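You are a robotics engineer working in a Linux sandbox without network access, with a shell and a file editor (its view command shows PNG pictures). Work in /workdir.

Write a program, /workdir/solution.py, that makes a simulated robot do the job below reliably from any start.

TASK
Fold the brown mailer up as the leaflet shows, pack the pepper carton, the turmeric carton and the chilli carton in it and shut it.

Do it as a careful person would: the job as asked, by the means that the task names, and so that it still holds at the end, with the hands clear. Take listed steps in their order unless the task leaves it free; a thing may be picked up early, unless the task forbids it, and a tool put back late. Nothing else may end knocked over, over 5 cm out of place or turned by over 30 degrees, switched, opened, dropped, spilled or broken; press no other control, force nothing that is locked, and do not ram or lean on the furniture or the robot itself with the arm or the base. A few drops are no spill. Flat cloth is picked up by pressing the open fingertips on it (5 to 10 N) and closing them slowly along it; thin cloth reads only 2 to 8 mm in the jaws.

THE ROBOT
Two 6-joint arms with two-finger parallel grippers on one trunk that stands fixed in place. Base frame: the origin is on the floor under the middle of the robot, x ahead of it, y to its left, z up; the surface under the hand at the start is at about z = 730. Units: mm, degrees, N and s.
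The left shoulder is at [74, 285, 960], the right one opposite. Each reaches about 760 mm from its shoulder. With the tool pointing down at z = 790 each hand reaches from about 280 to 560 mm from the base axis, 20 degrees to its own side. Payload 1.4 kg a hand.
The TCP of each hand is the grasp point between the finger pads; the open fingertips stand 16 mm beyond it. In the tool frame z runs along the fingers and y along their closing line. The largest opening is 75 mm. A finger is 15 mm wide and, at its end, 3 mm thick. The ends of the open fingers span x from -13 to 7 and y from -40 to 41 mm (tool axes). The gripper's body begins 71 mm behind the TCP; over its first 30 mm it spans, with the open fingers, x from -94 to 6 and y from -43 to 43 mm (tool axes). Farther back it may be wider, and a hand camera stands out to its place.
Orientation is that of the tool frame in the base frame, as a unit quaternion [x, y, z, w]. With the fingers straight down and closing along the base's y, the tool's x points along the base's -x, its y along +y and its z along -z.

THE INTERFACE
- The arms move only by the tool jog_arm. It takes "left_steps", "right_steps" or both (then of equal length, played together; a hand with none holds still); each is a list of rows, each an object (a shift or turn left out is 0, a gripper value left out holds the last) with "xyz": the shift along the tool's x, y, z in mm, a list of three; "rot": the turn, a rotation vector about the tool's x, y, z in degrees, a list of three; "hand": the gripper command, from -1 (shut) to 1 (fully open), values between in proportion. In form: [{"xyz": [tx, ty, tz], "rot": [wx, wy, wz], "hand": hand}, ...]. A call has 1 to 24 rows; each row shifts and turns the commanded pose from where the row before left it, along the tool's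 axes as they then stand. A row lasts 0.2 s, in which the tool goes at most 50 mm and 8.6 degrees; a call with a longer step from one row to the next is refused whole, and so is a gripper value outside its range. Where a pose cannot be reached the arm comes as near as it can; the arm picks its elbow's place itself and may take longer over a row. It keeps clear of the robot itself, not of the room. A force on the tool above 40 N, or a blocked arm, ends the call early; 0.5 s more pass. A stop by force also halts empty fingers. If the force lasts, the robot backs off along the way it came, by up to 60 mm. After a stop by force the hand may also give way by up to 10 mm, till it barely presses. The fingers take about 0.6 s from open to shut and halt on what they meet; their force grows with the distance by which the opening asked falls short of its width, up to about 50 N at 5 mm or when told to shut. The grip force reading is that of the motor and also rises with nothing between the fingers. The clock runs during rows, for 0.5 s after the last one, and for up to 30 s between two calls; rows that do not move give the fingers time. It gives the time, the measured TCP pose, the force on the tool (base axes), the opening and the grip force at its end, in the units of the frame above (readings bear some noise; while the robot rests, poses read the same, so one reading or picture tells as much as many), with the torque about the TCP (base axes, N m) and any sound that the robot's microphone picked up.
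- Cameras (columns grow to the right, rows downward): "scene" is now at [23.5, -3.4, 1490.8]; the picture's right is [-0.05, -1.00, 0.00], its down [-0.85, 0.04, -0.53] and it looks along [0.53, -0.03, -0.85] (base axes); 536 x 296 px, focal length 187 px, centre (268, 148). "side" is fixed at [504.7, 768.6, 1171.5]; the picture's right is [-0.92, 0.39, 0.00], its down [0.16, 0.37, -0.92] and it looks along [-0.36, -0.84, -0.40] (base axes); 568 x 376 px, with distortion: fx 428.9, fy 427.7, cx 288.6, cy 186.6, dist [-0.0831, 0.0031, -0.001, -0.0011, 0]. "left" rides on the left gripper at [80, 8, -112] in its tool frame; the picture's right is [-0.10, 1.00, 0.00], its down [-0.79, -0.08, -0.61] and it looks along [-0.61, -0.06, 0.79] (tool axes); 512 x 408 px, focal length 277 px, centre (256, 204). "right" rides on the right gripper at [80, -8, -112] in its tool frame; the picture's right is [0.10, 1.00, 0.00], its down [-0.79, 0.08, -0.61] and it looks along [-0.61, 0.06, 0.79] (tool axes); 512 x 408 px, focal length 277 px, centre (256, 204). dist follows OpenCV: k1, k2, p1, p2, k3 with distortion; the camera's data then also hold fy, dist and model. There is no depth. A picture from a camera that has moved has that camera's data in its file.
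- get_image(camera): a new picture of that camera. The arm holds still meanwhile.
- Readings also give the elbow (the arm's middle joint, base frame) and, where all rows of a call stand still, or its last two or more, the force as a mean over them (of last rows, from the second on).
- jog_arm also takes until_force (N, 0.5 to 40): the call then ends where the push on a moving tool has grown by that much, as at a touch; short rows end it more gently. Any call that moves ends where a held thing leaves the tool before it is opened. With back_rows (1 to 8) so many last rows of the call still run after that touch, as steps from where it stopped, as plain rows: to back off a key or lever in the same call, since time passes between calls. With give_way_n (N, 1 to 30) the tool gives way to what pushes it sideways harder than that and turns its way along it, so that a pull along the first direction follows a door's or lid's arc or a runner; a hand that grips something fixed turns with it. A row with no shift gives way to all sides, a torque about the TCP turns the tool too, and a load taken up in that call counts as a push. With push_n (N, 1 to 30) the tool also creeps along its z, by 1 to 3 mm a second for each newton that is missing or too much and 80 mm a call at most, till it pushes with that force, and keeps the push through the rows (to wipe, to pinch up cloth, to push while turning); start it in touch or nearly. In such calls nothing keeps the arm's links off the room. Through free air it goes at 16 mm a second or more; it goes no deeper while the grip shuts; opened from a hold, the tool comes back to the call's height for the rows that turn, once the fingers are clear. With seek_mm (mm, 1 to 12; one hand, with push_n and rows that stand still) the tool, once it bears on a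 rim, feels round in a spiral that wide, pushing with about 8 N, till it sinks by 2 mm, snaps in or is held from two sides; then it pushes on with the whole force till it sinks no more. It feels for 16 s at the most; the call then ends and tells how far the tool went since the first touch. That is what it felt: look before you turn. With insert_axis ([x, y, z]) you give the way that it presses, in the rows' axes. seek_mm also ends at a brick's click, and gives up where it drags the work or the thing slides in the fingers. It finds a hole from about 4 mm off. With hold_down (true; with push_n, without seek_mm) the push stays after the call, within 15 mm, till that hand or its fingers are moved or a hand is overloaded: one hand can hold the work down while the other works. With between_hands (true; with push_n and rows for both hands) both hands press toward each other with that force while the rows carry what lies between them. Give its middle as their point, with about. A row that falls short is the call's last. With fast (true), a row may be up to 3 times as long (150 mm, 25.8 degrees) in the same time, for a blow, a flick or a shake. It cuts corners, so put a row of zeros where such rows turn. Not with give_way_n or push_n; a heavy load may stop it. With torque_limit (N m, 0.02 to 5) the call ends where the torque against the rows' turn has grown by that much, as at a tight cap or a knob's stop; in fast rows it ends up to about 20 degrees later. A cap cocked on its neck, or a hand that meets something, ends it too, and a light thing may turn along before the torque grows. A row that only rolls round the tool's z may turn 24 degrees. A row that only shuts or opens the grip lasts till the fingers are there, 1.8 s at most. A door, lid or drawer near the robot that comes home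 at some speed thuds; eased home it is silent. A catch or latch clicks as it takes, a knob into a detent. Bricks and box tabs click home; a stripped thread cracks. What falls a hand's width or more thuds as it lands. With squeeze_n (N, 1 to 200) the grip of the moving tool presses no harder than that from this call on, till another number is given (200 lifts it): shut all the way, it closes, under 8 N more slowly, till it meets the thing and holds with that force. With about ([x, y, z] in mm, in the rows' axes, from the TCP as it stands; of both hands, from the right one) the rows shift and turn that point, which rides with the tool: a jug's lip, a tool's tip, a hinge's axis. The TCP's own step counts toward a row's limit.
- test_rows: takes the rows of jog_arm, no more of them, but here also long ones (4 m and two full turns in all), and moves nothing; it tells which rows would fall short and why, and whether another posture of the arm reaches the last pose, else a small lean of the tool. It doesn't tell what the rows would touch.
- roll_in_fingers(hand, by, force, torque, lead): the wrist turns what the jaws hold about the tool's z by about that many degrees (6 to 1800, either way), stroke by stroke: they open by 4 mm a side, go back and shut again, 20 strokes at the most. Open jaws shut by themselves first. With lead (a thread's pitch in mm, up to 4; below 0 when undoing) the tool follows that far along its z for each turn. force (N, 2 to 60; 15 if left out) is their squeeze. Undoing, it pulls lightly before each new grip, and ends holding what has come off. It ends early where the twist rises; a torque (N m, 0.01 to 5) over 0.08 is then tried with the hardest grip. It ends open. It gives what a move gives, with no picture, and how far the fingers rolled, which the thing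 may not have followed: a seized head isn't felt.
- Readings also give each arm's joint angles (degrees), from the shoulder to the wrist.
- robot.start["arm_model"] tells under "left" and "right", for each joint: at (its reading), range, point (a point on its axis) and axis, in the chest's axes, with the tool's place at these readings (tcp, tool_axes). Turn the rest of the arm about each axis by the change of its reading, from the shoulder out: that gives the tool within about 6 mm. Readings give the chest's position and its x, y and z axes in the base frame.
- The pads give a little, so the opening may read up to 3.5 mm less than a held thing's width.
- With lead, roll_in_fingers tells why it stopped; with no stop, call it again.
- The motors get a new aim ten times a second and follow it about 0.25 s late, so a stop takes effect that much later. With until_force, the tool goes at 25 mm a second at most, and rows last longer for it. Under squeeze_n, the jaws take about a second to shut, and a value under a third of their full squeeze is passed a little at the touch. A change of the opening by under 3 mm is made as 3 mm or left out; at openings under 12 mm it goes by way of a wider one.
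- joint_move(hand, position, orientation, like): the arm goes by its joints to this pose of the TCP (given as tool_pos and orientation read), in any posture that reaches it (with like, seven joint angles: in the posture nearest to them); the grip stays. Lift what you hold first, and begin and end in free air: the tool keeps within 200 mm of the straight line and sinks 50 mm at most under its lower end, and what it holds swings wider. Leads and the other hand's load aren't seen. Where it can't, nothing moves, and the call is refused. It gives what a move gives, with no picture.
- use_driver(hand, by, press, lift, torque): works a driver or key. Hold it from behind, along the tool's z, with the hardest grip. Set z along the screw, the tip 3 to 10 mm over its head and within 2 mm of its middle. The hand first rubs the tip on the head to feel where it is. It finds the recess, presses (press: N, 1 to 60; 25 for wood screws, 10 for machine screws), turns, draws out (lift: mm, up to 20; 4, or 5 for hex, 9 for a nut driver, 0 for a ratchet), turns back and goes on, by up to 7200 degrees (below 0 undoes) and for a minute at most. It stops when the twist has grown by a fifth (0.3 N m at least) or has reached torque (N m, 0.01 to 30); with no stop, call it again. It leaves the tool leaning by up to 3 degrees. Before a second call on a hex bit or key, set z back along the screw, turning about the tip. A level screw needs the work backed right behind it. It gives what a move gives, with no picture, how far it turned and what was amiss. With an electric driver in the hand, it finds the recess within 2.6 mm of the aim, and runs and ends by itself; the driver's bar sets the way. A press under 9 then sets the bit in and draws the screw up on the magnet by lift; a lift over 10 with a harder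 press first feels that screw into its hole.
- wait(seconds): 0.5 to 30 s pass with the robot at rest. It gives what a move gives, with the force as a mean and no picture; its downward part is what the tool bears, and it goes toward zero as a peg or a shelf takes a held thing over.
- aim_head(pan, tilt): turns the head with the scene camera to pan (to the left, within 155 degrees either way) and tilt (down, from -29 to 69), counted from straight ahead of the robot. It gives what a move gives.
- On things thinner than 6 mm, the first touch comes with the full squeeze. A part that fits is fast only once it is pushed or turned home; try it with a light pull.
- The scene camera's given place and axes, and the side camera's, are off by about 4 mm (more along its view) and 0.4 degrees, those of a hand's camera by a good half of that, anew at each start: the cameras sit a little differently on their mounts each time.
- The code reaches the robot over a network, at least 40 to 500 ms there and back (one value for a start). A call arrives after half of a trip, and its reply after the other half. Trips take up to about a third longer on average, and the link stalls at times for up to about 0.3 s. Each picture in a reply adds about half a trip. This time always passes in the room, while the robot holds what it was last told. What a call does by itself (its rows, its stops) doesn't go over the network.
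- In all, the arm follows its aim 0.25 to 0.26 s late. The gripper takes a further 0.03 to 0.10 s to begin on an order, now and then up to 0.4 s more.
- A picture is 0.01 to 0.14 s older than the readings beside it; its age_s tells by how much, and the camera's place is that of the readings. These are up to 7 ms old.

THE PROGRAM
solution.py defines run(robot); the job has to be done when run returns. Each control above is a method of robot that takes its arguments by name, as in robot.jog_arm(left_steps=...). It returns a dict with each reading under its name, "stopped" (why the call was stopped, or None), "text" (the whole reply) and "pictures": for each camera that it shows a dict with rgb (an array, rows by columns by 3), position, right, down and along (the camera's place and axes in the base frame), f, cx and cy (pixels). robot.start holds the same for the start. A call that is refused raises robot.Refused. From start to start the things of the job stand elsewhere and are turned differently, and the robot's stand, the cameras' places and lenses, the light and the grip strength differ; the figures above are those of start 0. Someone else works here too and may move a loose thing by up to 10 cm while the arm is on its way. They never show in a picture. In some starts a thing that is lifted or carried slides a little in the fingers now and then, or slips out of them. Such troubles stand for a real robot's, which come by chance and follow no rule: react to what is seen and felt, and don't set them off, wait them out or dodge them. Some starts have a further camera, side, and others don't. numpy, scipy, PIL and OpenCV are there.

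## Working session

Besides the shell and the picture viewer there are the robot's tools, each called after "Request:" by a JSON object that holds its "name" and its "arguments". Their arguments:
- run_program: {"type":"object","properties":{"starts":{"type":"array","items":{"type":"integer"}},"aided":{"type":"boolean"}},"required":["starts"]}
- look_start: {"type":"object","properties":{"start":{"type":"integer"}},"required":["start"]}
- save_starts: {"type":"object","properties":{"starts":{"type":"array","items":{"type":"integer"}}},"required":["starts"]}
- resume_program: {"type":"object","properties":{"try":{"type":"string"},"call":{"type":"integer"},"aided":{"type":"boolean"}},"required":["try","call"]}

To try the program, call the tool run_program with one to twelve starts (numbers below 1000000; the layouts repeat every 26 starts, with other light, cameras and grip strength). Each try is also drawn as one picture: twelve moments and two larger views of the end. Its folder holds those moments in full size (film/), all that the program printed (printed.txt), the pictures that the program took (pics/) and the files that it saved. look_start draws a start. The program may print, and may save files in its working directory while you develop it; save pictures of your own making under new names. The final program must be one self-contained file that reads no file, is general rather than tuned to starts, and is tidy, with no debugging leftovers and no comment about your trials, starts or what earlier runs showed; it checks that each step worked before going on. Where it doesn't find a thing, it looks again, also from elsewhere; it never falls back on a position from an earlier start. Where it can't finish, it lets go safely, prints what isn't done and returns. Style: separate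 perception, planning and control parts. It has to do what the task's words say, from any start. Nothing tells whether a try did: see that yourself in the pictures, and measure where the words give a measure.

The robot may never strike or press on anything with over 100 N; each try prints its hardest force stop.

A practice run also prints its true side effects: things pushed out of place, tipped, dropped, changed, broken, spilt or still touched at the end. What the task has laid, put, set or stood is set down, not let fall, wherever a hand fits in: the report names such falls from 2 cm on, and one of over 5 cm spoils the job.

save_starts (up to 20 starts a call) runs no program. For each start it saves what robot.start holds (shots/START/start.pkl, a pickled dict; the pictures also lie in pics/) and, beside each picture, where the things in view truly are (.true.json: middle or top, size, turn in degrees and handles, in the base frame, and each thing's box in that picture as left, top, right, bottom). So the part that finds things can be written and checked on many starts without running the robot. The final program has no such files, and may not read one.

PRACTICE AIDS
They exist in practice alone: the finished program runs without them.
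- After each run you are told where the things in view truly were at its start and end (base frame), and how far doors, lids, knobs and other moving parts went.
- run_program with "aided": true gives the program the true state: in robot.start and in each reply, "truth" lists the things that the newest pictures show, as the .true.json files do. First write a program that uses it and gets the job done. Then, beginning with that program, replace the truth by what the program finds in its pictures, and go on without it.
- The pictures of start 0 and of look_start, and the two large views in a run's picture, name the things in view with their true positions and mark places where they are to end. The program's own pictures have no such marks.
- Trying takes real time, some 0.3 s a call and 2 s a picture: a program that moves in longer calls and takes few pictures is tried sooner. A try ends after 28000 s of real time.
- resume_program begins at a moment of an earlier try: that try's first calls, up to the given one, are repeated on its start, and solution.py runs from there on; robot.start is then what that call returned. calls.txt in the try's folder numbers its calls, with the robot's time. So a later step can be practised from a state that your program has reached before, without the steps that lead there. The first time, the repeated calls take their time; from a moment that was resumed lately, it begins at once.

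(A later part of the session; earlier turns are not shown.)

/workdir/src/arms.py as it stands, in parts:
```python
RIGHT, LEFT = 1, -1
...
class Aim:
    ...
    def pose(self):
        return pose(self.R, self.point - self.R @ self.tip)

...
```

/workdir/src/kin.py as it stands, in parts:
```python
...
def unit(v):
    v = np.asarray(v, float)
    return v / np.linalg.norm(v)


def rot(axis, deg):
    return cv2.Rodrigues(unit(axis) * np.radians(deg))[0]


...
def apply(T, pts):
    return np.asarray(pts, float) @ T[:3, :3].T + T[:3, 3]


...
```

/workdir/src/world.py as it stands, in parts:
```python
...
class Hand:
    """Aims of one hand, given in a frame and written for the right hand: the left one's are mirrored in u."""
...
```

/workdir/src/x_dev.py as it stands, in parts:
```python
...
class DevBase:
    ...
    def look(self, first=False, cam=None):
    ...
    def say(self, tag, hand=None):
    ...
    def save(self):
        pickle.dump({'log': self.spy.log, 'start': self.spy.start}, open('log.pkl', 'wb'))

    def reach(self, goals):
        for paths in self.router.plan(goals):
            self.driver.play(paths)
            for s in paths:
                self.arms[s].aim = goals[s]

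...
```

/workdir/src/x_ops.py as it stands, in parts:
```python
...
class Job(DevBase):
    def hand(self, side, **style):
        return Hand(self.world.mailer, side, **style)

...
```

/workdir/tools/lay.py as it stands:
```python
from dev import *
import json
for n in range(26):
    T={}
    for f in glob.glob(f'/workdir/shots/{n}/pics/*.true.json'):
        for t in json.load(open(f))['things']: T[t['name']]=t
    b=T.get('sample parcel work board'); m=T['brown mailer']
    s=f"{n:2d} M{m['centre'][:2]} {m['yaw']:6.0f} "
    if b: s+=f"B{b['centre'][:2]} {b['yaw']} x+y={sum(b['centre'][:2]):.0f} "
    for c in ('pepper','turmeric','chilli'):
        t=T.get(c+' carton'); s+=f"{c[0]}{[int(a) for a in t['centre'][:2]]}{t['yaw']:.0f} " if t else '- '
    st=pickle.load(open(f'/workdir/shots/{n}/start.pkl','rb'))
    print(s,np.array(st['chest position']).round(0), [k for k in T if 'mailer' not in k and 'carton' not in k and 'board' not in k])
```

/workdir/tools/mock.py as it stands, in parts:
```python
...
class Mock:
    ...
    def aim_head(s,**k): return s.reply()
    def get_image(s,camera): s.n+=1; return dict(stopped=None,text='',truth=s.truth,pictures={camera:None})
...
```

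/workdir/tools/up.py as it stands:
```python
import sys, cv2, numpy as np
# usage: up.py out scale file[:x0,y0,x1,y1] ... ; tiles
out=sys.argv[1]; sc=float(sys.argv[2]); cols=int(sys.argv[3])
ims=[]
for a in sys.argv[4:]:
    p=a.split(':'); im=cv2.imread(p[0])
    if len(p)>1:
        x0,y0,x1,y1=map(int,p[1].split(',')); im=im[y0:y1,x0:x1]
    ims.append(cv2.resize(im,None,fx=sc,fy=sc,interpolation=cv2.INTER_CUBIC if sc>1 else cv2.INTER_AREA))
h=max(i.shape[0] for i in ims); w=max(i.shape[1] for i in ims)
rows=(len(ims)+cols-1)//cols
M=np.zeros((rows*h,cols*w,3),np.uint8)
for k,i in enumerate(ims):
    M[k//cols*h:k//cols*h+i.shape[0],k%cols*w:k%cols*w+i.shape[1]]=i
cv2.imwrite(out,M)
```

```bash
cd /workdir; cat tools/mock.py tools/dev.py tools/cal0.py tools/flat0.py tools/last.sh; python3 tools/lay.py
```

```text
# kinematic mock: plays solution.py, reports clearances at each mark and draws them
import sys,os,copy,pickle,json,glob,time
sys.path.insert(0,'/workdir/tools')
import numpy as np, geo
from dev import tile
G={'__name__':'sol'}; exec(compile(open('/workdir/solution.py').read(),'solution.py','exec'),G); globals().update({k:v for k,v in G.items() if not k.startswith('__')})
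NAMES=[f'f{i}' for i in range(6) for s in 'ab']+['body','motor','cam','rod','j5','l4','j4','fore']
class Mock:
    class Refused(Exception): pass
    def __init__(s,n=1):
        s.start=pickle.load(open(f'/workdir/shots/{n}/start.pkl','rb'))
        T={}
        for f in glob.glob(f'/workdir/shots/{n}/pics/*.true.json'):
            for t in json.load(open(f))['things']: T[t['name']]=t
        s.truth=s.start['truth']=list(T.values())
        s.T={h:pose(Rot.from_quat(s.start[h+'_orientation']).as_matrix(),s.start[h+'_tool_pos']) for h in ('left','right')}
        s.w={h:75 for h in s.T}; s.t=0; s.n=0; s.worst={}; s.ims=[]; s.tags=[]
    def attach(s,job): s.job=job
    def low(s,k,v,info):
        if k not in s.worst or v<s.worst[k][0]: s.worst[k]=(v,info)
    def check(s):
        S={}
        for a in s.job.arms.values():
            q=a.kin.ik(s.T[a.name]); S[a.name]=so=a.solids(q,s.w[a.name]); p,r=so.beads()
            room=np.minimum(q-a.kin.limits[:,0],a.kin.limits[:,1]-q); room[2]-=20
            s.low(a.name[0]+'m',room.min(),f'j{room.argmin()+1}')
            s.low(a.name[0]+'plat',(PLATFORM.distances(p)-r).min(),'')
            s.low(a.name[0]+'floor',(p[:,2]-r)[so.owner>=10].min()-740,'')
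        p,r=S['left'].beads(); d=S['right'].distances(p)-r; s.low('arms',d.min(),NAMES[d.min(1).argmin()]); s.S=S
    def mark(s,tag):
        s.check(); w=s.job.world; fr=panel_frames(w.angles); out=''
        for h,so in s.S.items():
            hits=[]
            for n,p in PANEL_POINTS.items():
                P=apply(w.mailer@fr[n],p); P=P[P[:,2]>745]
                if len(P):
                    d=so.distances(P).min(1)
                    if d.min()<7: hits.append(f'{n}:{NAMES[d.argmin()]}:{d.min():.0f}')
            if hits: out+=f' {h[0]}[{" ".join(hits)}]'
        lim={'m':8,'plat':20,'floor':12,'arms':22}
        bad=' '.join(f'{k}={v[0]:.0f}{v[1]}' for k,v in s.worst.items() if v[0]<lim[k if k=='arms' else k[1:]])
        if out or bad or os.environ.get('ALL'): print(f'{s.n:3d} {s.t:4.0f}s {tag:14s}',out,'  !!'+bad if bad else ''); s.worst={}
        if any(tag.startswith(a) for a in sys.argv[1:]):
            hands={a.name:(a.pose_at(a.kin.ik(s.T[a.name])),s.w[a.name]) for a in s.job.arms.values()}
            for eye in json.loads(os.environ.get('EYES','[[60,-520,330],[520,160,300]]')):
                s.ims.append(geo.scene(w.mailer,w.angles,hands,eye,tag,620,size=(480,400)))
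    def reply(s):
        s.n+=1
        r=dict(time=s.t,stopped=None,text='',truth=s.truth)
        for h in s.T:
            r[h+'_tool_pos']=s.T[h][:3,3].tolist(); r[h+'_orientation']=Rot.from_matrix(s.T[h][:3,:3]).as_quat().tolist()
            r[h+'_contact_force']=[0,0,4.]; r[h+'_gripper_width']=s.w[h]; r[h+'_grasp_force']=0
        return r
    def jog_arm(s,left_steps=None,right_steps=None,**k):
        S={h:v for h,v in (('left',left_steps),('right',right_steps)) if v}
        for i in range(len(next(iter(S.values())))):
            for h,v in S.items():
                assert np.linalg.norm(v[i]['xyz'])<=50 and np.linalg.norm(v[i]['rot'])<=8.6
                s.T[h]=s.T[h]@pose(from_rotvec(v[i].get('rot',[0,0,0])),v[i].get('xyz',[0,0,0]))
                if 'hand' in v[i]: s.w[h]=(v[i]['hand']+1)*37.5
            s.t+=.2; s.check()
        s.t+=.9
        return s.reply()
    def joint_move(s,hand,position,orientation,**k):
        s.T[hand]=pose(Rot.from_quat(orientation).as_matrix(),position); s.t+=1.5; return s.reply()
    def wait(s,seconds): s.t+=seconds; return s.reply()
    def aim_head(s,**k): return s.reply()
    def get_image(s,camera): s.n+=1; return dict(stopped=None,text='',truth=s.truth,pictures={camera:None})
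os.chdir('/tmp'); m=Mock(int(os.environ.get('START',1)))
try: G['run'](m)
finally:
    if m.ims: tile(m.ims,4,'m')
print('time',round(m.t))
import sys,pickle,glob; sys.path.insert(0,'/workdir/src')
from kin import *
np.set_printoptions(suppress=True,precision=2,linewidth=170)
def load(n):
    return pickle.load(open(glob.glob(f'/workdir/runs/{n:03d}_*/log.pkl')[0],'rb'))
def campose(p):
    R=np.column_stack([p['right'],p['down'],p['along']]); U,_,V=np.linalg.svd(R)
    return pose(U@V,p['position'])
def Kof(p): return np.array([[p['f'],0,p['cx']],[0,p.get('fy',p['f']),p['cy']],[0,0,1.]])
def truthM(tr):
    t=[t for t in tr if t['name']=='brown mailer'][0]
    return pose(rot(Z,t['yaw']),t['centre'])
def ortho(p,C,s=2.0,box=(-230,-130,230,270),z=0.8):
    # C: camera in mailer frame
    W=inv(C); H=Kof(p)@np.column_stack([W[:3,0],W[:3,1],W[:3,3]+z*W[:3,2]])
    A=np.array([[1/s,0,box[0]],[0,-1/s,box[3]],[0,0,1]])
    return cv2.warpPerspective(p['rgb'],H@A,(int((box[2]-box[0])*s),int((box[3]-box[1])*s)),flags=cv2.WARP_INVERSE_MAP|cv2.INTER_LINEAR)
def tile(ims,cols,out,sc=1):
    ims=[cv2.resize(i,None,fx=sc,fy=sc,interpolation=cv2.INTER_CUBIC if sc>1 else cv2.INTER_AREA) if sc!=1 else i for i in ims]
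    ims=[np.dstack([i]*3) if i.ndim==2 else i for i in ims]
    h=max(i.shape[0] for i in ims); w=max(i.shape[1] for i in ims)
    M=np.zeros(((len(ims)+cols-1)//cols*h,cols*w,3),np.uint8)
    for k,i in enumerate(ims): M[k//cols*h:k//cols*h+i.shape[0],k%cols*w:k%cols*w+i.shape[1]]=i
    cv2.imwrite('/workdir/v/'+out+'.png',M[...,::-1])
from dev import *
from flat0 import P,N
from scipy.optimize import least_squares
L=load(4); M=truthM(L['start']['truth']); st=L['start']
kin={h:Kinematics(st['arm_model'][h],np.array(st['chest position'])) for h in ('left','right')}
F=pickle.load(open('/workdir/v/fits4.pkl','rb'))
def gravity(k,q):
    fr=k.frames(q); 
    coms=[None,(k.points[1]+k.points[2])/2,(k.points[2]+k.points[3])/2,(k.points[3]+k.points[4])/2,apply(k.home,[-44,0,-150]),apply(k.home,[-38,0,-95])]
    ms=[0,1.3,1.0,.45,.4,.75]
    tau=np.zeros(6)
    for j in range(6):
        a=fr[j][:3,:3]@k.axes[j]; p=apply(fr[j],k.points[j])
        for l in range(max(j,1),6): tau[j]+=np.cross((apply(fr[l],coms[l])-p)/1000,-9.81*ms[l]*Z)@a
    return tau
for h in kin:
    D=[]
    for i,(e,C,n,m) in enumerate(F):
        if n<100 or i+1 in (53,) or e['cam']!=h or e['name']=='b': continue
        p=e['pic']; C0=campose(p)
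        T0=pose(Rot.from_quat(e['state'][h+'_orientation']).as_matrix(),e['state'][h+'_tool_pos'])
        q=kin[h].ik(T0)
        Q=apply(inv(C),np.c_[P,np.zeros(len(P))]); uv=Q[:,:2]/Q[:,2:]*277+[256,204]
        ok=(Q[:,2]>0)&(uv[:,0]>0)&(uv[:,0]<512)&(uv[:,1]>0)&(uv[:,1]<260)
        Q=Q[ok][::6]
        D.append((i+1,q,inv(T0)@C0,M@C,Q,gravity(kin[h],q)))
    print(h,D[0][2])
    for name,use in [('off',[0]),('off+flex',[0,1]),('off+base',[0,2]),('off+flex+base',[0,1,2]),('off+flex+eye',[0,1,3]),('off+flex+eye+scale',[0,1,3,4]),('all',[0,1,2,3,4])]:
        def Cm(x,d):
            x=x.reshape(-1,6); z=np.zeros((5,6)); z[use]=x
            T=kin[h].fk(d[1]+z[0]+z[1]*d[5]+z[4]*np.radians(d[1]-[30,40,90,40,90,0]))
            return pose(np.eye(3),kin[h].base)@pose(from_rotvec(z[2,:3]),z[2,3:])@pose(np.eye(3),-kin[h].base)@T@d[2]@pose(from_rotvec(z[3,:3]),z[3,3:])
        def res(x):
            r=[]
            for d in D:
                Q=apply(inv(Cm(x,d))@d[3],d[4]); r.append((Q[:,:2]/Q[:,2:]-d[4][:,:2]/d[4][:,2:]).ravel()*277)
            return np.r_[np.concatenate(r),x*.3]
        s=least_squares(res,np.zeros(6*len(use)))
        print(name,'rms px',np.sqrt(np.mean(s.fun**2)).round(2)); print(s.x.reshape(-1,6))
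        if name in('all','off+flex+base'):
            for d in D:
                Tt=d[3]@inv(d[2]); Tm=Cm(s.x,d)@inv(d[2]); E=inv(Tm)@Tt
                if name=='all': print('   ',d[0],rotvec(E[:3,:3]).round(1),E[:3,3].round(1),d[5].round(1))
from dev import *
from scipy.ndimage import map_coordinates as mc
CRE=[((-83,-46),(83,-46)),((-83,46),(83,46)),((-77,98),(77,98)),((-74,188),(74,188))]
for s in (-1,1):
    CRE+=[((s*85.5,-44),(s*85.5,44)),((s*140.5,-42),(s*140.5,42)),((s*83,50),(s*83,95)),((s*83,-50),(s*83,-95)),((s*77,102),(s*77,184))]
def samples(segs,step=5):
    P,N=[],[]
    for a,b in segs:
        a,b=np.array(a,float),np.array(b,float); n=max(1,int(np.linalg.norm(b-a)/step)); d=unit(b-a)
        for t in (np.arange(n)+.5)/n: P.append(a+(b-a)*t); N.append([d[1],-d[0]])
    return np.array(P),np.array(N)
P,N=samples(CRE)
box=(-260,-160,260,300)
def ridge(p,C):
    o=ortho(p,C,1.0,box).astype(np.float32)
    ok=((o[...,0]>60)&(o[...,0]>o[...,1]*1.08)&(o[...,1]>o[...,2]*1.1)&(o[...,0]<o[...,1]*1.5)).astype(np.uint8)
    ok=cv2.erode(ok,np.ones((11,11))).astype(np.float32)
    l=np.log(o.mean(2)+5); l=cv2.medianBlur(l,5)
    out=[]
    for sx,sy,ax in ((1.5,4,1),(4,1.5,0)):
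        g=cv2.GaussianBlur(l,(0,0),sx,sigmaY=sy)
        r=np.minimum(np.roll(g,5,ax),np.roll(g,-5,ax))*0.5+0.25*(np.roll(g,5,ax)+np.roll(g,-5,ax))-g
        out.append(np.clip(r,-.05,.12)*ok)
    return out
def px(Q): return [box[3]-Q[...,1],Q[...,0]-box[0]]
def fit(p,C):
    r=ridge(p,C); vert=abs(N[:,0])>.5
    best=None
    for a in np.arange(-10,10.1,1):
        Q=P@rot(Z,a)[:2,:2].T
        g=np.mgrid[-40:41:2,-40:41:2].reshape(2,-1).T
        QQ=Q[None]+g[:,None]
        s=mc(r[0],px(QQ[:,vert]),order=0).sum(1)+mc(r[1],px(QQ[:,~vert]),order=0).sum(1)
        if best is None or s.max()>best[0]: best=(s.max(),a,g[s.argmax()])
    C0=C.copy()
    C=inv(pose(rot(Z,best[1]),[*best[2],0]))@C
    for reach in (10,8,6,4,3,3):
        r=ridge(p,C); ts=np.arange(-reach,reach+.1,.25)
        QQ=P[:,None]+N[:,None]*ts[None,:,None]
        s=np.where(vert[:,None],mc(r[0],px(QQ),order=3),mc(r[1],px(QQ),order=3))
        k=s.argmax(1); good=(s.max(1)>0.02)&(k>0)&(k<len(ts)-1)
        Q=np.c_[QQ[np.arange(len(P)),k],np.full(len(P),.8)][good]
        rays=apply(inv(C),Q)
        from scipy.optimize import least_squares
        def CC(x): return pose(C[:3,:3]@from_rotvec(x[:3]),C[:3,3]+x[3:])
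        def res(x):
            c=CC(x); d=rays@c[:3,:3].T; h=c[:3,3]+d*((.8-c[2,3])/d[:,2:3])
            return np.r_[((h[:,:2]-P[good])*N[good]).sum(1),rotvec(C0[:3,:3].T@c[:3,:3])*.05,(c[:3,3]-C0[:3,3])*.02]
        sol=least_squares(res,np.zeros(6),loss='cauchy',f_scale=.7); C=CC(sol.x)
    return C,good.sum(),np.median(abs(sol.fun[:-6]))
if __name__=='__main__':
    L=load(4); M=truthM(L['start']['truth'])
    S=[e for e in L['log'] if e['tag']=='shot'][1:]
    out=[]
    for i,e in enumerate(S):
        p=e['pic']; C0=inv(M)@campose(p); C,n,m=fit(p,C0)
        h=e['cam']; T0=inv(M)@pose(Rot.from_quat(e['state'][h+'_orientation']).as_matrix(),e['state'][h+'_tool_pos'])
        T=C@inv(C0)@T0
        print(i+1,h[0],e['name'],n,round(m,2),'rot(tool)',rotvec(T0[:3,:3].T@T[:3,:3]).round(1),'tcp',(T0[:3,:3].T@(T[:3,3]-T0[:3,3])).round(1),np.delete(e['state'][h+'_joint angles'],2).round(0))
        out.append((e,C,n,m))
    pickle.dump(out,open('/workdir/v/fits4.pkl','wb'))
#!/bin/bash
# prints the last run's output and tiles its last n pictures
cd /workdir; date; d=$(ls -d runs/* | tail -1); echo $d; [ -n "$4" ] && cut -c1-220 $d/printed.txt | tail -$4; tail -1 $d/calls.txt; python3 tools/up.py v/a.png ${2:-1.2} ${3:-3} $(ls $d/pics/*.png | grep -v /000_ | tail -${1:-6})
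 0 M[237.0, -30.0]    -90 B[305.0, -30.0] -90.0 x+y=275 p[276, 310]-164 t[217, -333]-117 c[354, -392]95  [ -0.  -0. 960.] []
 1 M[401.0, 5.0]    -45 p[256, 248]-132 t[552, -187]-11 c[677, -146]-64  [  0.   0. 960.] []
 2 M[472.0, -66.0]    -45 p[385, 172]-72 t[704, -135]-22 c[714, -325]-17  [  0.  -0. 960.] []
 3 M[472.0, -66.0]    -45 B[520.0, -18.0] -45.0 x+y=502 p[310, 218]-2 t[591, -317]116 c[670, -124]160  [  0.   0. 960.] []
 4 M[472.0, -66.0]    -45 p[397, 173]-70 t[610, -318]28 c[689, -200]-80  [ -0.  -0. 960.] []
 5 M[441.0, 36.0]    -25 B[520.0, 53.0] -45.0 x+y=573 p[313, 301]-17 t[615, -208]-98 c[750, -226]1  [ -0.  -0. 960.] []
 6 M[472.0, 5.0]    -45 B[520.0, 53.0] -45.0 x+y=573 p[269, 75]-117 t[670, -270]139 c[755, -199]-151  [  0.  -0. 960.] []
 7 M[401.0, -66.0]    -45 B[449.0, -18.0] -45.0 x+y=431 p[216, 96]106 t[538, -317]134 c[593, -133]124  [ -0.  -0. 960.] []
 8 M[472.0, 5.0]    -45 B[520.0, 53.0] -45.0 x+y=573 p[339, 243]-136 t[742, -218]161 c[639, -236]69  [  0.   0. 960.] []
 9 M[472.0, 5.0]    -45 B[520.0, 53.0] -45.0 x+y=573 p[313, 271]-69 t[637, -268]-89 c[715, -231]35  [ -0.   0. 960.] []
10 M[400.0, 29.0]   -171 B[449.0, -18.0] -45.0 x+y=431 p[184, 120]-130 t[544, -255]122 c[629, -329]107  [ -0.   0. 960.] []
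11 M[435.0, -63.0]    -46 p[272, 220]31 t[694, -294]-10 c[658, -108]100  [ -0.  -0. 960.] []
12 M[401.0, 5.0]    -45 B[449.0, 53.0] -45.0 x+y=502 p[269, 255]-87 t[562, -238]147 c[467, -187]124  [ -0.   0. 960.] []
13 M[401.0, -66.0]    -45 B[449.0, -18.0] -45.0 x+y=431 p[216, 7]-156 t[617, -248]51 c[595, -140]114  [  0.  -0. 960.] []
14 M[432.0, -94.0]    -18 B[438.0, -10.0] -45.0 x+y=428 p[230, 196]140 t[706, -233]90 c[591, -336]142  [ -0.  -0. 960.] []
15 M[366.0, -30.0]    -45 p[209, 223]76 t[601, -270]161 c[641, -203]-148  [ -0.  -0. 960.] []
16 M[401.0, 5.0]    -45 B[449.0, 53.0] -45.0 x+y=502 p[242, 271]150 t[604, -281]-44 c[632, -90]-102  [ -0.   0. 960.] []
17 M[348.0, -14.0]    -45 B[365.0, 63.0] -45.0 x+y=428 p[234, 255]75 t[630, -144]52 c[526, -233]124  [ -0.  -0. 960.] []
18 M[499.0, -104.0]    -47 B[487.0, 8.0] -45.0 x+y=495 p[331, 228]-5 t[676, -260]-31 c[768, -223]61  [  0.  -0. 960.] []
19 M[401.0, -66.0]    -45 p[339, 158]103 t[580, -308]59 c[676, -245]-128  [  0.   0. 960.] []
20 M[453.0, 17.0]    -45 B[501.0, 65.0] -45.0 x+y=566 p[248, 286]-171 t[707, -219]-176 c[738, -125]-68  [  0.   0. 960.] []
21 M[409.0, -74.0]    -45 B[457.0, -26.0] -45.0 x+y=431 p[229, 222]46 t[668, -263]-64 c[479, -267]117  [ -0.   0. 960.] []
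22 M[472.0, 5.0]    -45 B[520.0, 53.0] -45.0 x+y=573 p[330, 288]-161 t[609, -233]159 c[763, -155]-72  [  0.  -0. 960.] []
23 M[472.0, -66.0]    -45 B[520.0, -18.0] -45.0 x+y=502 p[371, 169]134 t[725, -185]-118 c[712, -289]156  [  0.   0. 960.] []
24 M[436.0, -30.0]    -45 B[484.0, 18.0] -45.0 x+y=502 p[238, 180]-33 t[572, -260]92 c[666, -293]81  [ -0.   0. 960.] []
25 M[401.0, 5.0]    -45 B[449.0, 53.0] -45.0 x+y=502 p[210, 288]-141 t[602, -138]123 c[713, -145]73  [  0.  -0. 960.] []
```

```bash
cd /workdir; cat tools/mk.sh; cd tools; timeout 500 python3 cal0.py 2>&1 | head -90
```

```text
#!/bin/bash
cd /workdir; cat src/kin.py src/blank.py src/solid.py src/arms.py src/world.py src/route.py src/stage.py "$@" > solution.py; python3 -c "import ast;ast.parse(open('/workdir/solution.py').read())"; date
left [[  -0.1    -0.79   -0.61   79.31]
 [   1.     -0.08   -0.06    6.58]
 [  -0.     -0.61    0.79 -109.8 ]
 [   0.      0.      0.      1.  ]]
off rms px 2.96
[[-0.94  0.49 -0.16  0.91  0.84 -3.49]]
off+flex rms px 2.02
[[-0.77  2.68 -0.79  2.1   0.95 -3.32]
 [-0.   -0.1  -0.26  0.47 -2.96  2.65]]
off+base rms px 1.15
[[-0.13  0.64 -0.32  2.27  0.74 -3.17]
 [ 0.35 -0.25  0.13 10.4  -2.19  0.33]]
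off+flex+base rms px 1.02
[[-0.1  -0.33  0.08  2.8   0.78 -3.08]
 [-0.    0.03 -0.15  0.13 -1.39 -4.36]
 [ 0.62  0.12  0.11  9.99 -2.02 -2.79]]
off+flex+eye rms px 1.87
[[-0.66  0.34  0.43  2.47  1.07  2.  ]
 [ 0.    0.01 -0.49  1.64 -0.37 -0.27]
 [ 0.37 -3.49  4.   12.82 -4.5   5.92]]
off+flex+eye+scale rms px 1.36
[[ -0.59  -0.07  -1.39   2.93   0.88   2.26]
 [ -0.     0.12  -0.21   0.22   4.89 -14.97]
 [ -0.22  -3.47   4.38  13.24  -3.85   4.39]
 [ -1.26  -1.29   0.02  -0.8    2.11   0.22]]
all rms px 0.66
[[-0.05  0.52  2.14  1.5   0.43 -1.54]
 [-0.   -0.02 -0.33  1.5   3.43  5.3 ]
 [ 0.64 -0.53  0.05 12.33 -4.69 -1.23]
 [ 0.02 -0.74  1.    5.17  0.96 -0.32]
 [ 0.24  0.65  0.12  1.53  2.36  0.21]]
    3 [-0.7  0.9  0.2] [-1.7 -1.4 -0.7] [ 0.  10.3  5.1  0.2  0.1 -0. ]
    4 [-0.5 -0.1 -0.2] [-0.5 -1.6  1.6] [ 0.   4.6  5.   0.7  0.1 -0. ]
    5 [-0.6  0.2 -0.5] [-1.2 -1.9  1.4] [ 0.   9.   5.3  0.6 -0.1  0. ]
    6 [-0.3 -0.1 -0.2] [-0.2 -1.6  1. ] [ 0.   5.9  4.8  0.3  0.2 -0. ]
    8 [-0.2 -0.5 -0.1] [ 0.7 -0.5  0.2] [ 0.   8.2  5.2  0.9 -0.   0. ]
    9 [-0.1  0.1  0. ] [ 0.3  0.3 -1.4] [ 0.   5.6  5.   0.7 -0.1 -0. ]
    10 [-0.3 -0.2 -0.1] [ 0.6 -0.3  2.9] [ 0.   5.2  4.4  0.7 -0.3  0. ]
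    11 [-0.2 -0.3  0.3] [ 0.3 -1.2  1. ] [ 0.   7.3  4.6  0.6 -0.2  0. ]
    13 [0.1 0.1 0. ] [-0.  -0.3  0.1] [ 0.   5.7  4.5  0.7 -0.2 -0. ]
    19 [-0.1  0.1 -0.2] [ 0.1 -0.   0.2] [ 0.   7.8  4.7  0.2 -0.1  0. ]
    23 [-0.  -0.3 -0.1] [ 0.8  0.3 -1.3] [ 0.  10.4  5.4  0.7  0.1 -0. ]
    24 [-0.3 -0.5  0. ] [-0.2 -0.1  1.7] [ 0.   7.8  4.7  0.1  0.1 -0. ]
    26 [ 0.5 -0.5  0.1] [0.5 1.1 0.5] [ 0.  12.8  5.3  0.1 -0.1  0. ]
    28 [ 0.4 -0.1 -0.1] [-0.6  1.6  0.6] [ 0.   8.7  4.9  0.  -0.1  0. ]
right [[   0.1    -0.79   -0.61   79.43]
 [   1.      0.08    0.06   -8.41]
 [  -0.     -0.61    0.79 -111.55]
 [   0.      0.      0.      1.  ]]
off rms px 2.81
[[-2.42  0.14  1.27  0.74 -3.34 -3.95]]
off+flex rms px 2.48
[[-2.33 -1.28  1.51  0.42 -3.31 -4.03]
 [ 0.    0.11 -0.04  1.45  1.18  0.44]]
off+base rms px 1.61
[[-0.37  2.29 -0.03  1.31 -3.17 -2.6 ]
 [-0.01 -2.23 -0.36  5.12 -7.22 -2.37]]
off+flex+base rms px 1.17
[[-0.5  -0.82  2.5   1.69 -3.42 -2.81]
 [ 0.    0.2  -0.37  1.08  2.99  1.02]
 [ 0.18 -2.51 -0.49  6.06 -3.15 -8.86]]
off+flex+eye rms px 1.96
[[ -0.91   8.45  -7.76   0.27  -0.9   -3.65]
 [ -0.    -0.39   1.25  -1.2   -7.19   3.14]
 [ -0.99  -0.05   1.06   0.45   7.44 -20.73]]
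off+flex+eye+scale rms px 1.39
[[ -0.88  17.92 -19.44   2.37  -1.23  -0.54]
 [  0.    -1.28   3.38  -3.2   -8.53 -10.34]
 [ -1.6    1.95  -1.95  -5.2    5.23 -17.45]
 [ -1.14   6.95   1.36  -1.76  -2.64  -0.26]]
all rms px 0.68
[[-0.27  6.32 -3.42  0.59 -2.51 -2.26]
 [-0.   -0.38  0.7   0.74  5.79 -5.09]
 [-0.09 -1.79 -0.27  7.41 -3.51  1.62]
 [-0.24  0.31 -0.07  0.84 -2.16 -4.34]
 [-0.14  2.57  0.63  0.79  2.15  0.  ]]
    29 [ 0.3 -0.  -0.2] [-0.3  1.   0.1] [ 0.  12.4  5.6  0.5 -0.1  0. ]
    32 [ 0.1  0.2 -0.1] [-0.4  0.1 -0.3] [ 0.  12.9  5.3  0.1  0.1 -0. ]
    34 [-0.3  0.4 -0.3] [ 0.1 -1.8 -1.9] [ 0.   8.8  5.2  0.6 -0.  -0. ]
    41 [ 0.1  0.1 -0.1] [0.2 0.9 0. ] [ 0.   7.8  4.6  0.7  0.1 -0. ]
    42 [-0.2  0.   0.3] [ 0.2 -0.6 -1.2] [ 0.  11.8  5.3  0.4  0.1 -0. ]
    43 [-0.5  0.  -0. ] [-0.9 -1.   1.7] [ 0.  12.   4.9 -0.2  0.2 -0. ]
    44 [0.2 0.5 0.3] [ 0.9  1.7 -2.6] [ 0.  12.7  5.3  0.2  0.1 -0. ]
    46 [ 0.2 -0.1  0.3] [-0.9  0.   1.4] [ 0.  11.4  5.5  0.5 -0.   0. ]
    48 [ 0.  -0.1  0.1] [1.  0.2 0.5] [ 0.  10.8  5.1  0.2  0.2 -0. ]
    54 [-0.1 -0.4 -0.3] [ 0.3 -0.9  1.6] [ 0.   9.7  5.2  0.4  0.  -0. ]
```

```bash
cd /workdir; ls runs/029_start1/pics/*.png runs/031_start1/pics/*.png | tr '\n' ' '; python3 tools/up.py v/a.png 1.0 3 $(ls runs/029_start1/pics/*_{left,right}.png | grep -v /000_ | head -6) $(ls runs/031_start1/pics/*_{left,right}.png | grep -v /000_ | tail -3)
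```

```text
runs/029_start1/pics/096_side.png runs/029_start1/pics/109_side.png runs/029_start1/pics/118_left.png runs/029_start1/pics/120_left.png runs/029_start1/pics/124_left.png runs/029_start1/pics/129_left.png runs/029_start1/pics/132_right.png runs/029_start1/pics/137_right.png runs/029_start1/pics/142_right.png runs/029_start1/pics/149_right.png runs/029_start1/pics/151_right.png runs/029_start1/pics/155_right.png runs/029_start1/pics/160_right.png runs/029_start1/pics/161_side.png runs/031_start1/pics/162_right.png runs/031_start1/pics/171_side.png runs/031_start1/pics/173_side.png runs/031_start1/pics/175_side.png runs/031_start1/pics/177_side.png runs/031_start1/pics/180_side.png runs/031_start1/pics/185_left.png runs/031_start1/pics/187_left.png runs/031_start1/pics/191_left.png runs/031_start1/pics/193_left.png runs/031_start1/pics/198_left.png runs/031_start1/pics/200_left.png runs/031_start1/pics/203_side.png runs/031_start1/pics/209_side.png runs/031_start1/pics/211_side.png runs/031_start1/pics/215_side.png runs/031_start1/pics/217_side.png runs/031_start1/pics/219_side.png runs/031_start1/pics/220_left.png runs/031_start1/pics/223_side.png runs/031_start1/pics/224_left.png runs/031_start1/pics/226_side.png runs/031_start1/pics/227_left.png runs/031_start1/pics/229_side.png runs/031_start1/pics/230_left.png runs/031_start1/pics/232_side.png runs/031_start1/pics/233_left.png runs/031_start1/pics/236_side.png runs/031_start1/pics/237_left.png runs/031_start1/pics/238_right.png runs/031_start1/pics/239_side.png 
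```

View /workdir/v/a.png

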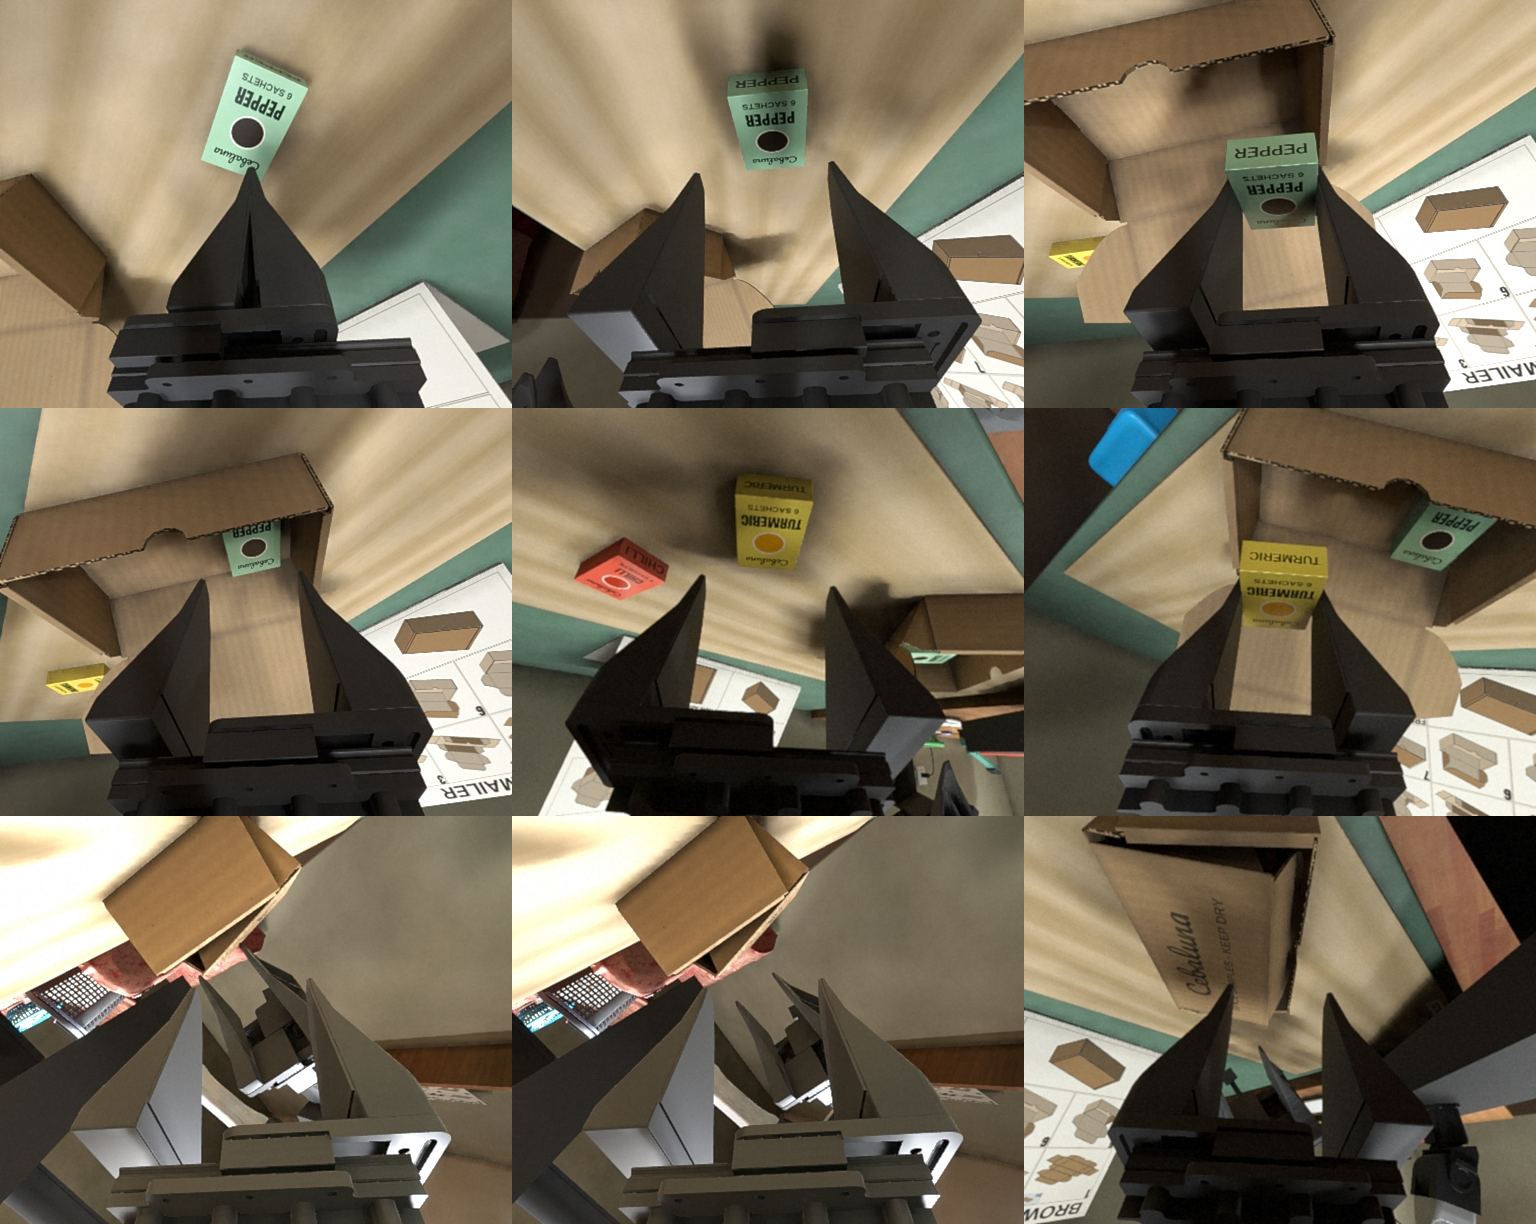

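```bash
cd /workdir; cat > src/x_survey.py <<'E'


CAL = {s: ([0.]*6, [0.]*3, [0.]*3) for s in (LEFT, RIGHT)}
VIEWS = [((5, -5), -60, 330), ((5, -14), 0, 270), ((45, -5), -90, 260), ((12, -38), -96, 260), ((35, 0), -140, 260), ((32, 0), 0, 250), ((20, 10), -90, 230)]


def view(hand, spot, distance):
    eye = np.array([80.0, -8.0, -112.0])
    return hand(*spot, tip=eye + distance * unit([-0.36, 0.03, 0.93]), opening=75)


def run(robot):
    job = DevBase(robot)
    M = job.world.mailer
    F = pose(rot(Z, -90), [300, 0, 740])
    job.spy.aim_head(pan=0, tilt=58)
    job.reach({s: Hand(F, s, lean=(10, -10), camera=-45, opening=75)(430, -20, 240) for s in (RIGHT, LEFT)})
    for cam in ('scene', 'left', 'right'):
        job.spy.get_image(camera=cam)
    job.look()
    M = job.world.mailer
    F = pose(rot(Z, -90), np.maximum(apply(M, [0, 40, 0]), [330, -999, 0]))
    for lean, camera, distance in VIEWS:
        try:
            job.reach({s: view(Hand(F, s, lean=lean, camera=camera), (62, 0, 0), distance) for s in (RIGHT, LEFT)})
        except Trouble as t:
            print(lean, camera, t)
            continue
        job.say(f'{lean} {camera}', [Hand(F, s) for s in (RIGHT, LEFT)])
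        for cam in ('left', 'right'):
            job.spy.get_image(camera=cam)
    if job.mock: return
    job.save()
E
tools/mk.sh src/x_dev.py src/x_survey.py; for s in 0 10 13 18; do START=$s ALL=1 python3 tools/mock.py; done
```

```text
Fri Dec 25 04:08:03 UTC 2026
  6    7s (5, -5) -60     
(5, -14) 0 no free way (53 mm short)
  9   10s (45, -5) -90    
(12, -38) -96 the right hand does not reach [330. -92. 741.]
 12   12s (35, 0) -140    
 15   16s (32, 0) 0       
 18   20s (20, 10) -90    
time 20
  6    7s (5, -5) -60     
(5, -14) 0 no free way (38 mm short)
  9    9s (45, -5) -90    
 12   13s (12, -38) -96     !!rm=8j3 rplat=9 lplat=9
 15   16s (35, 0) -140    
 18   20s (32, 0) 0       
 21   24s (20, 10) -90    
time 24
  6    7s (5, -5) -60       !!rm=6j4
(5, -14) 0 no free way (33 mm short)
  9   10s (45, -5) -90    
 12   12s (12, -38) -96     !!rm=8j3
 15   15s (35, 0) -140    
 18   19s (32, 0) 0       
 21   23s (20, 10) -90    
time 23
(5, -5) -60 the left hand does not reach [528. -15. 741.]
(5, -14) 0 no free way (16 mm short)
  6    7s (45, -5) -90    
  9   10s (12, -38) -96   
 12   12s (35, 0) -140    
 15   17s (32, 0) 0       
(20, 10) -90 the right hand does not reach [ 528. -139.  741.]
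time 17
```

```bash
cd /workdir; sed -i 's/(62, 0, 0), distance/(95 if (camera, lean[0]) == (0, 5) else 62, 0, 0), distance/; s/((5, -5), -60, 330)/((8, -12), -60, 310)/; s/((12, -38), -96, 260)/((12, -33), -96, 250)/' src/x_survey.py; tools/mk.sh src/x_dev.py src/x_survey.py; for s in 0 10 13 18; do START=$s python3 tools/mock.py; done
```

```text
 15   16s (12, -33) -96     !!rm=1j3 rplat=5 lplat=5
 18   19s (35, 0) -140      !!rm=3j3 rplat=13 lplat=13
time 27
time 26
  6    7s (8, -12) -60      !!rm=6j4
time 26
(20, 10) -90 the right hand does not reach [ 528. -139.  741.]
time 23
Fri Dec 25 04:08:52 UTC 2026
```

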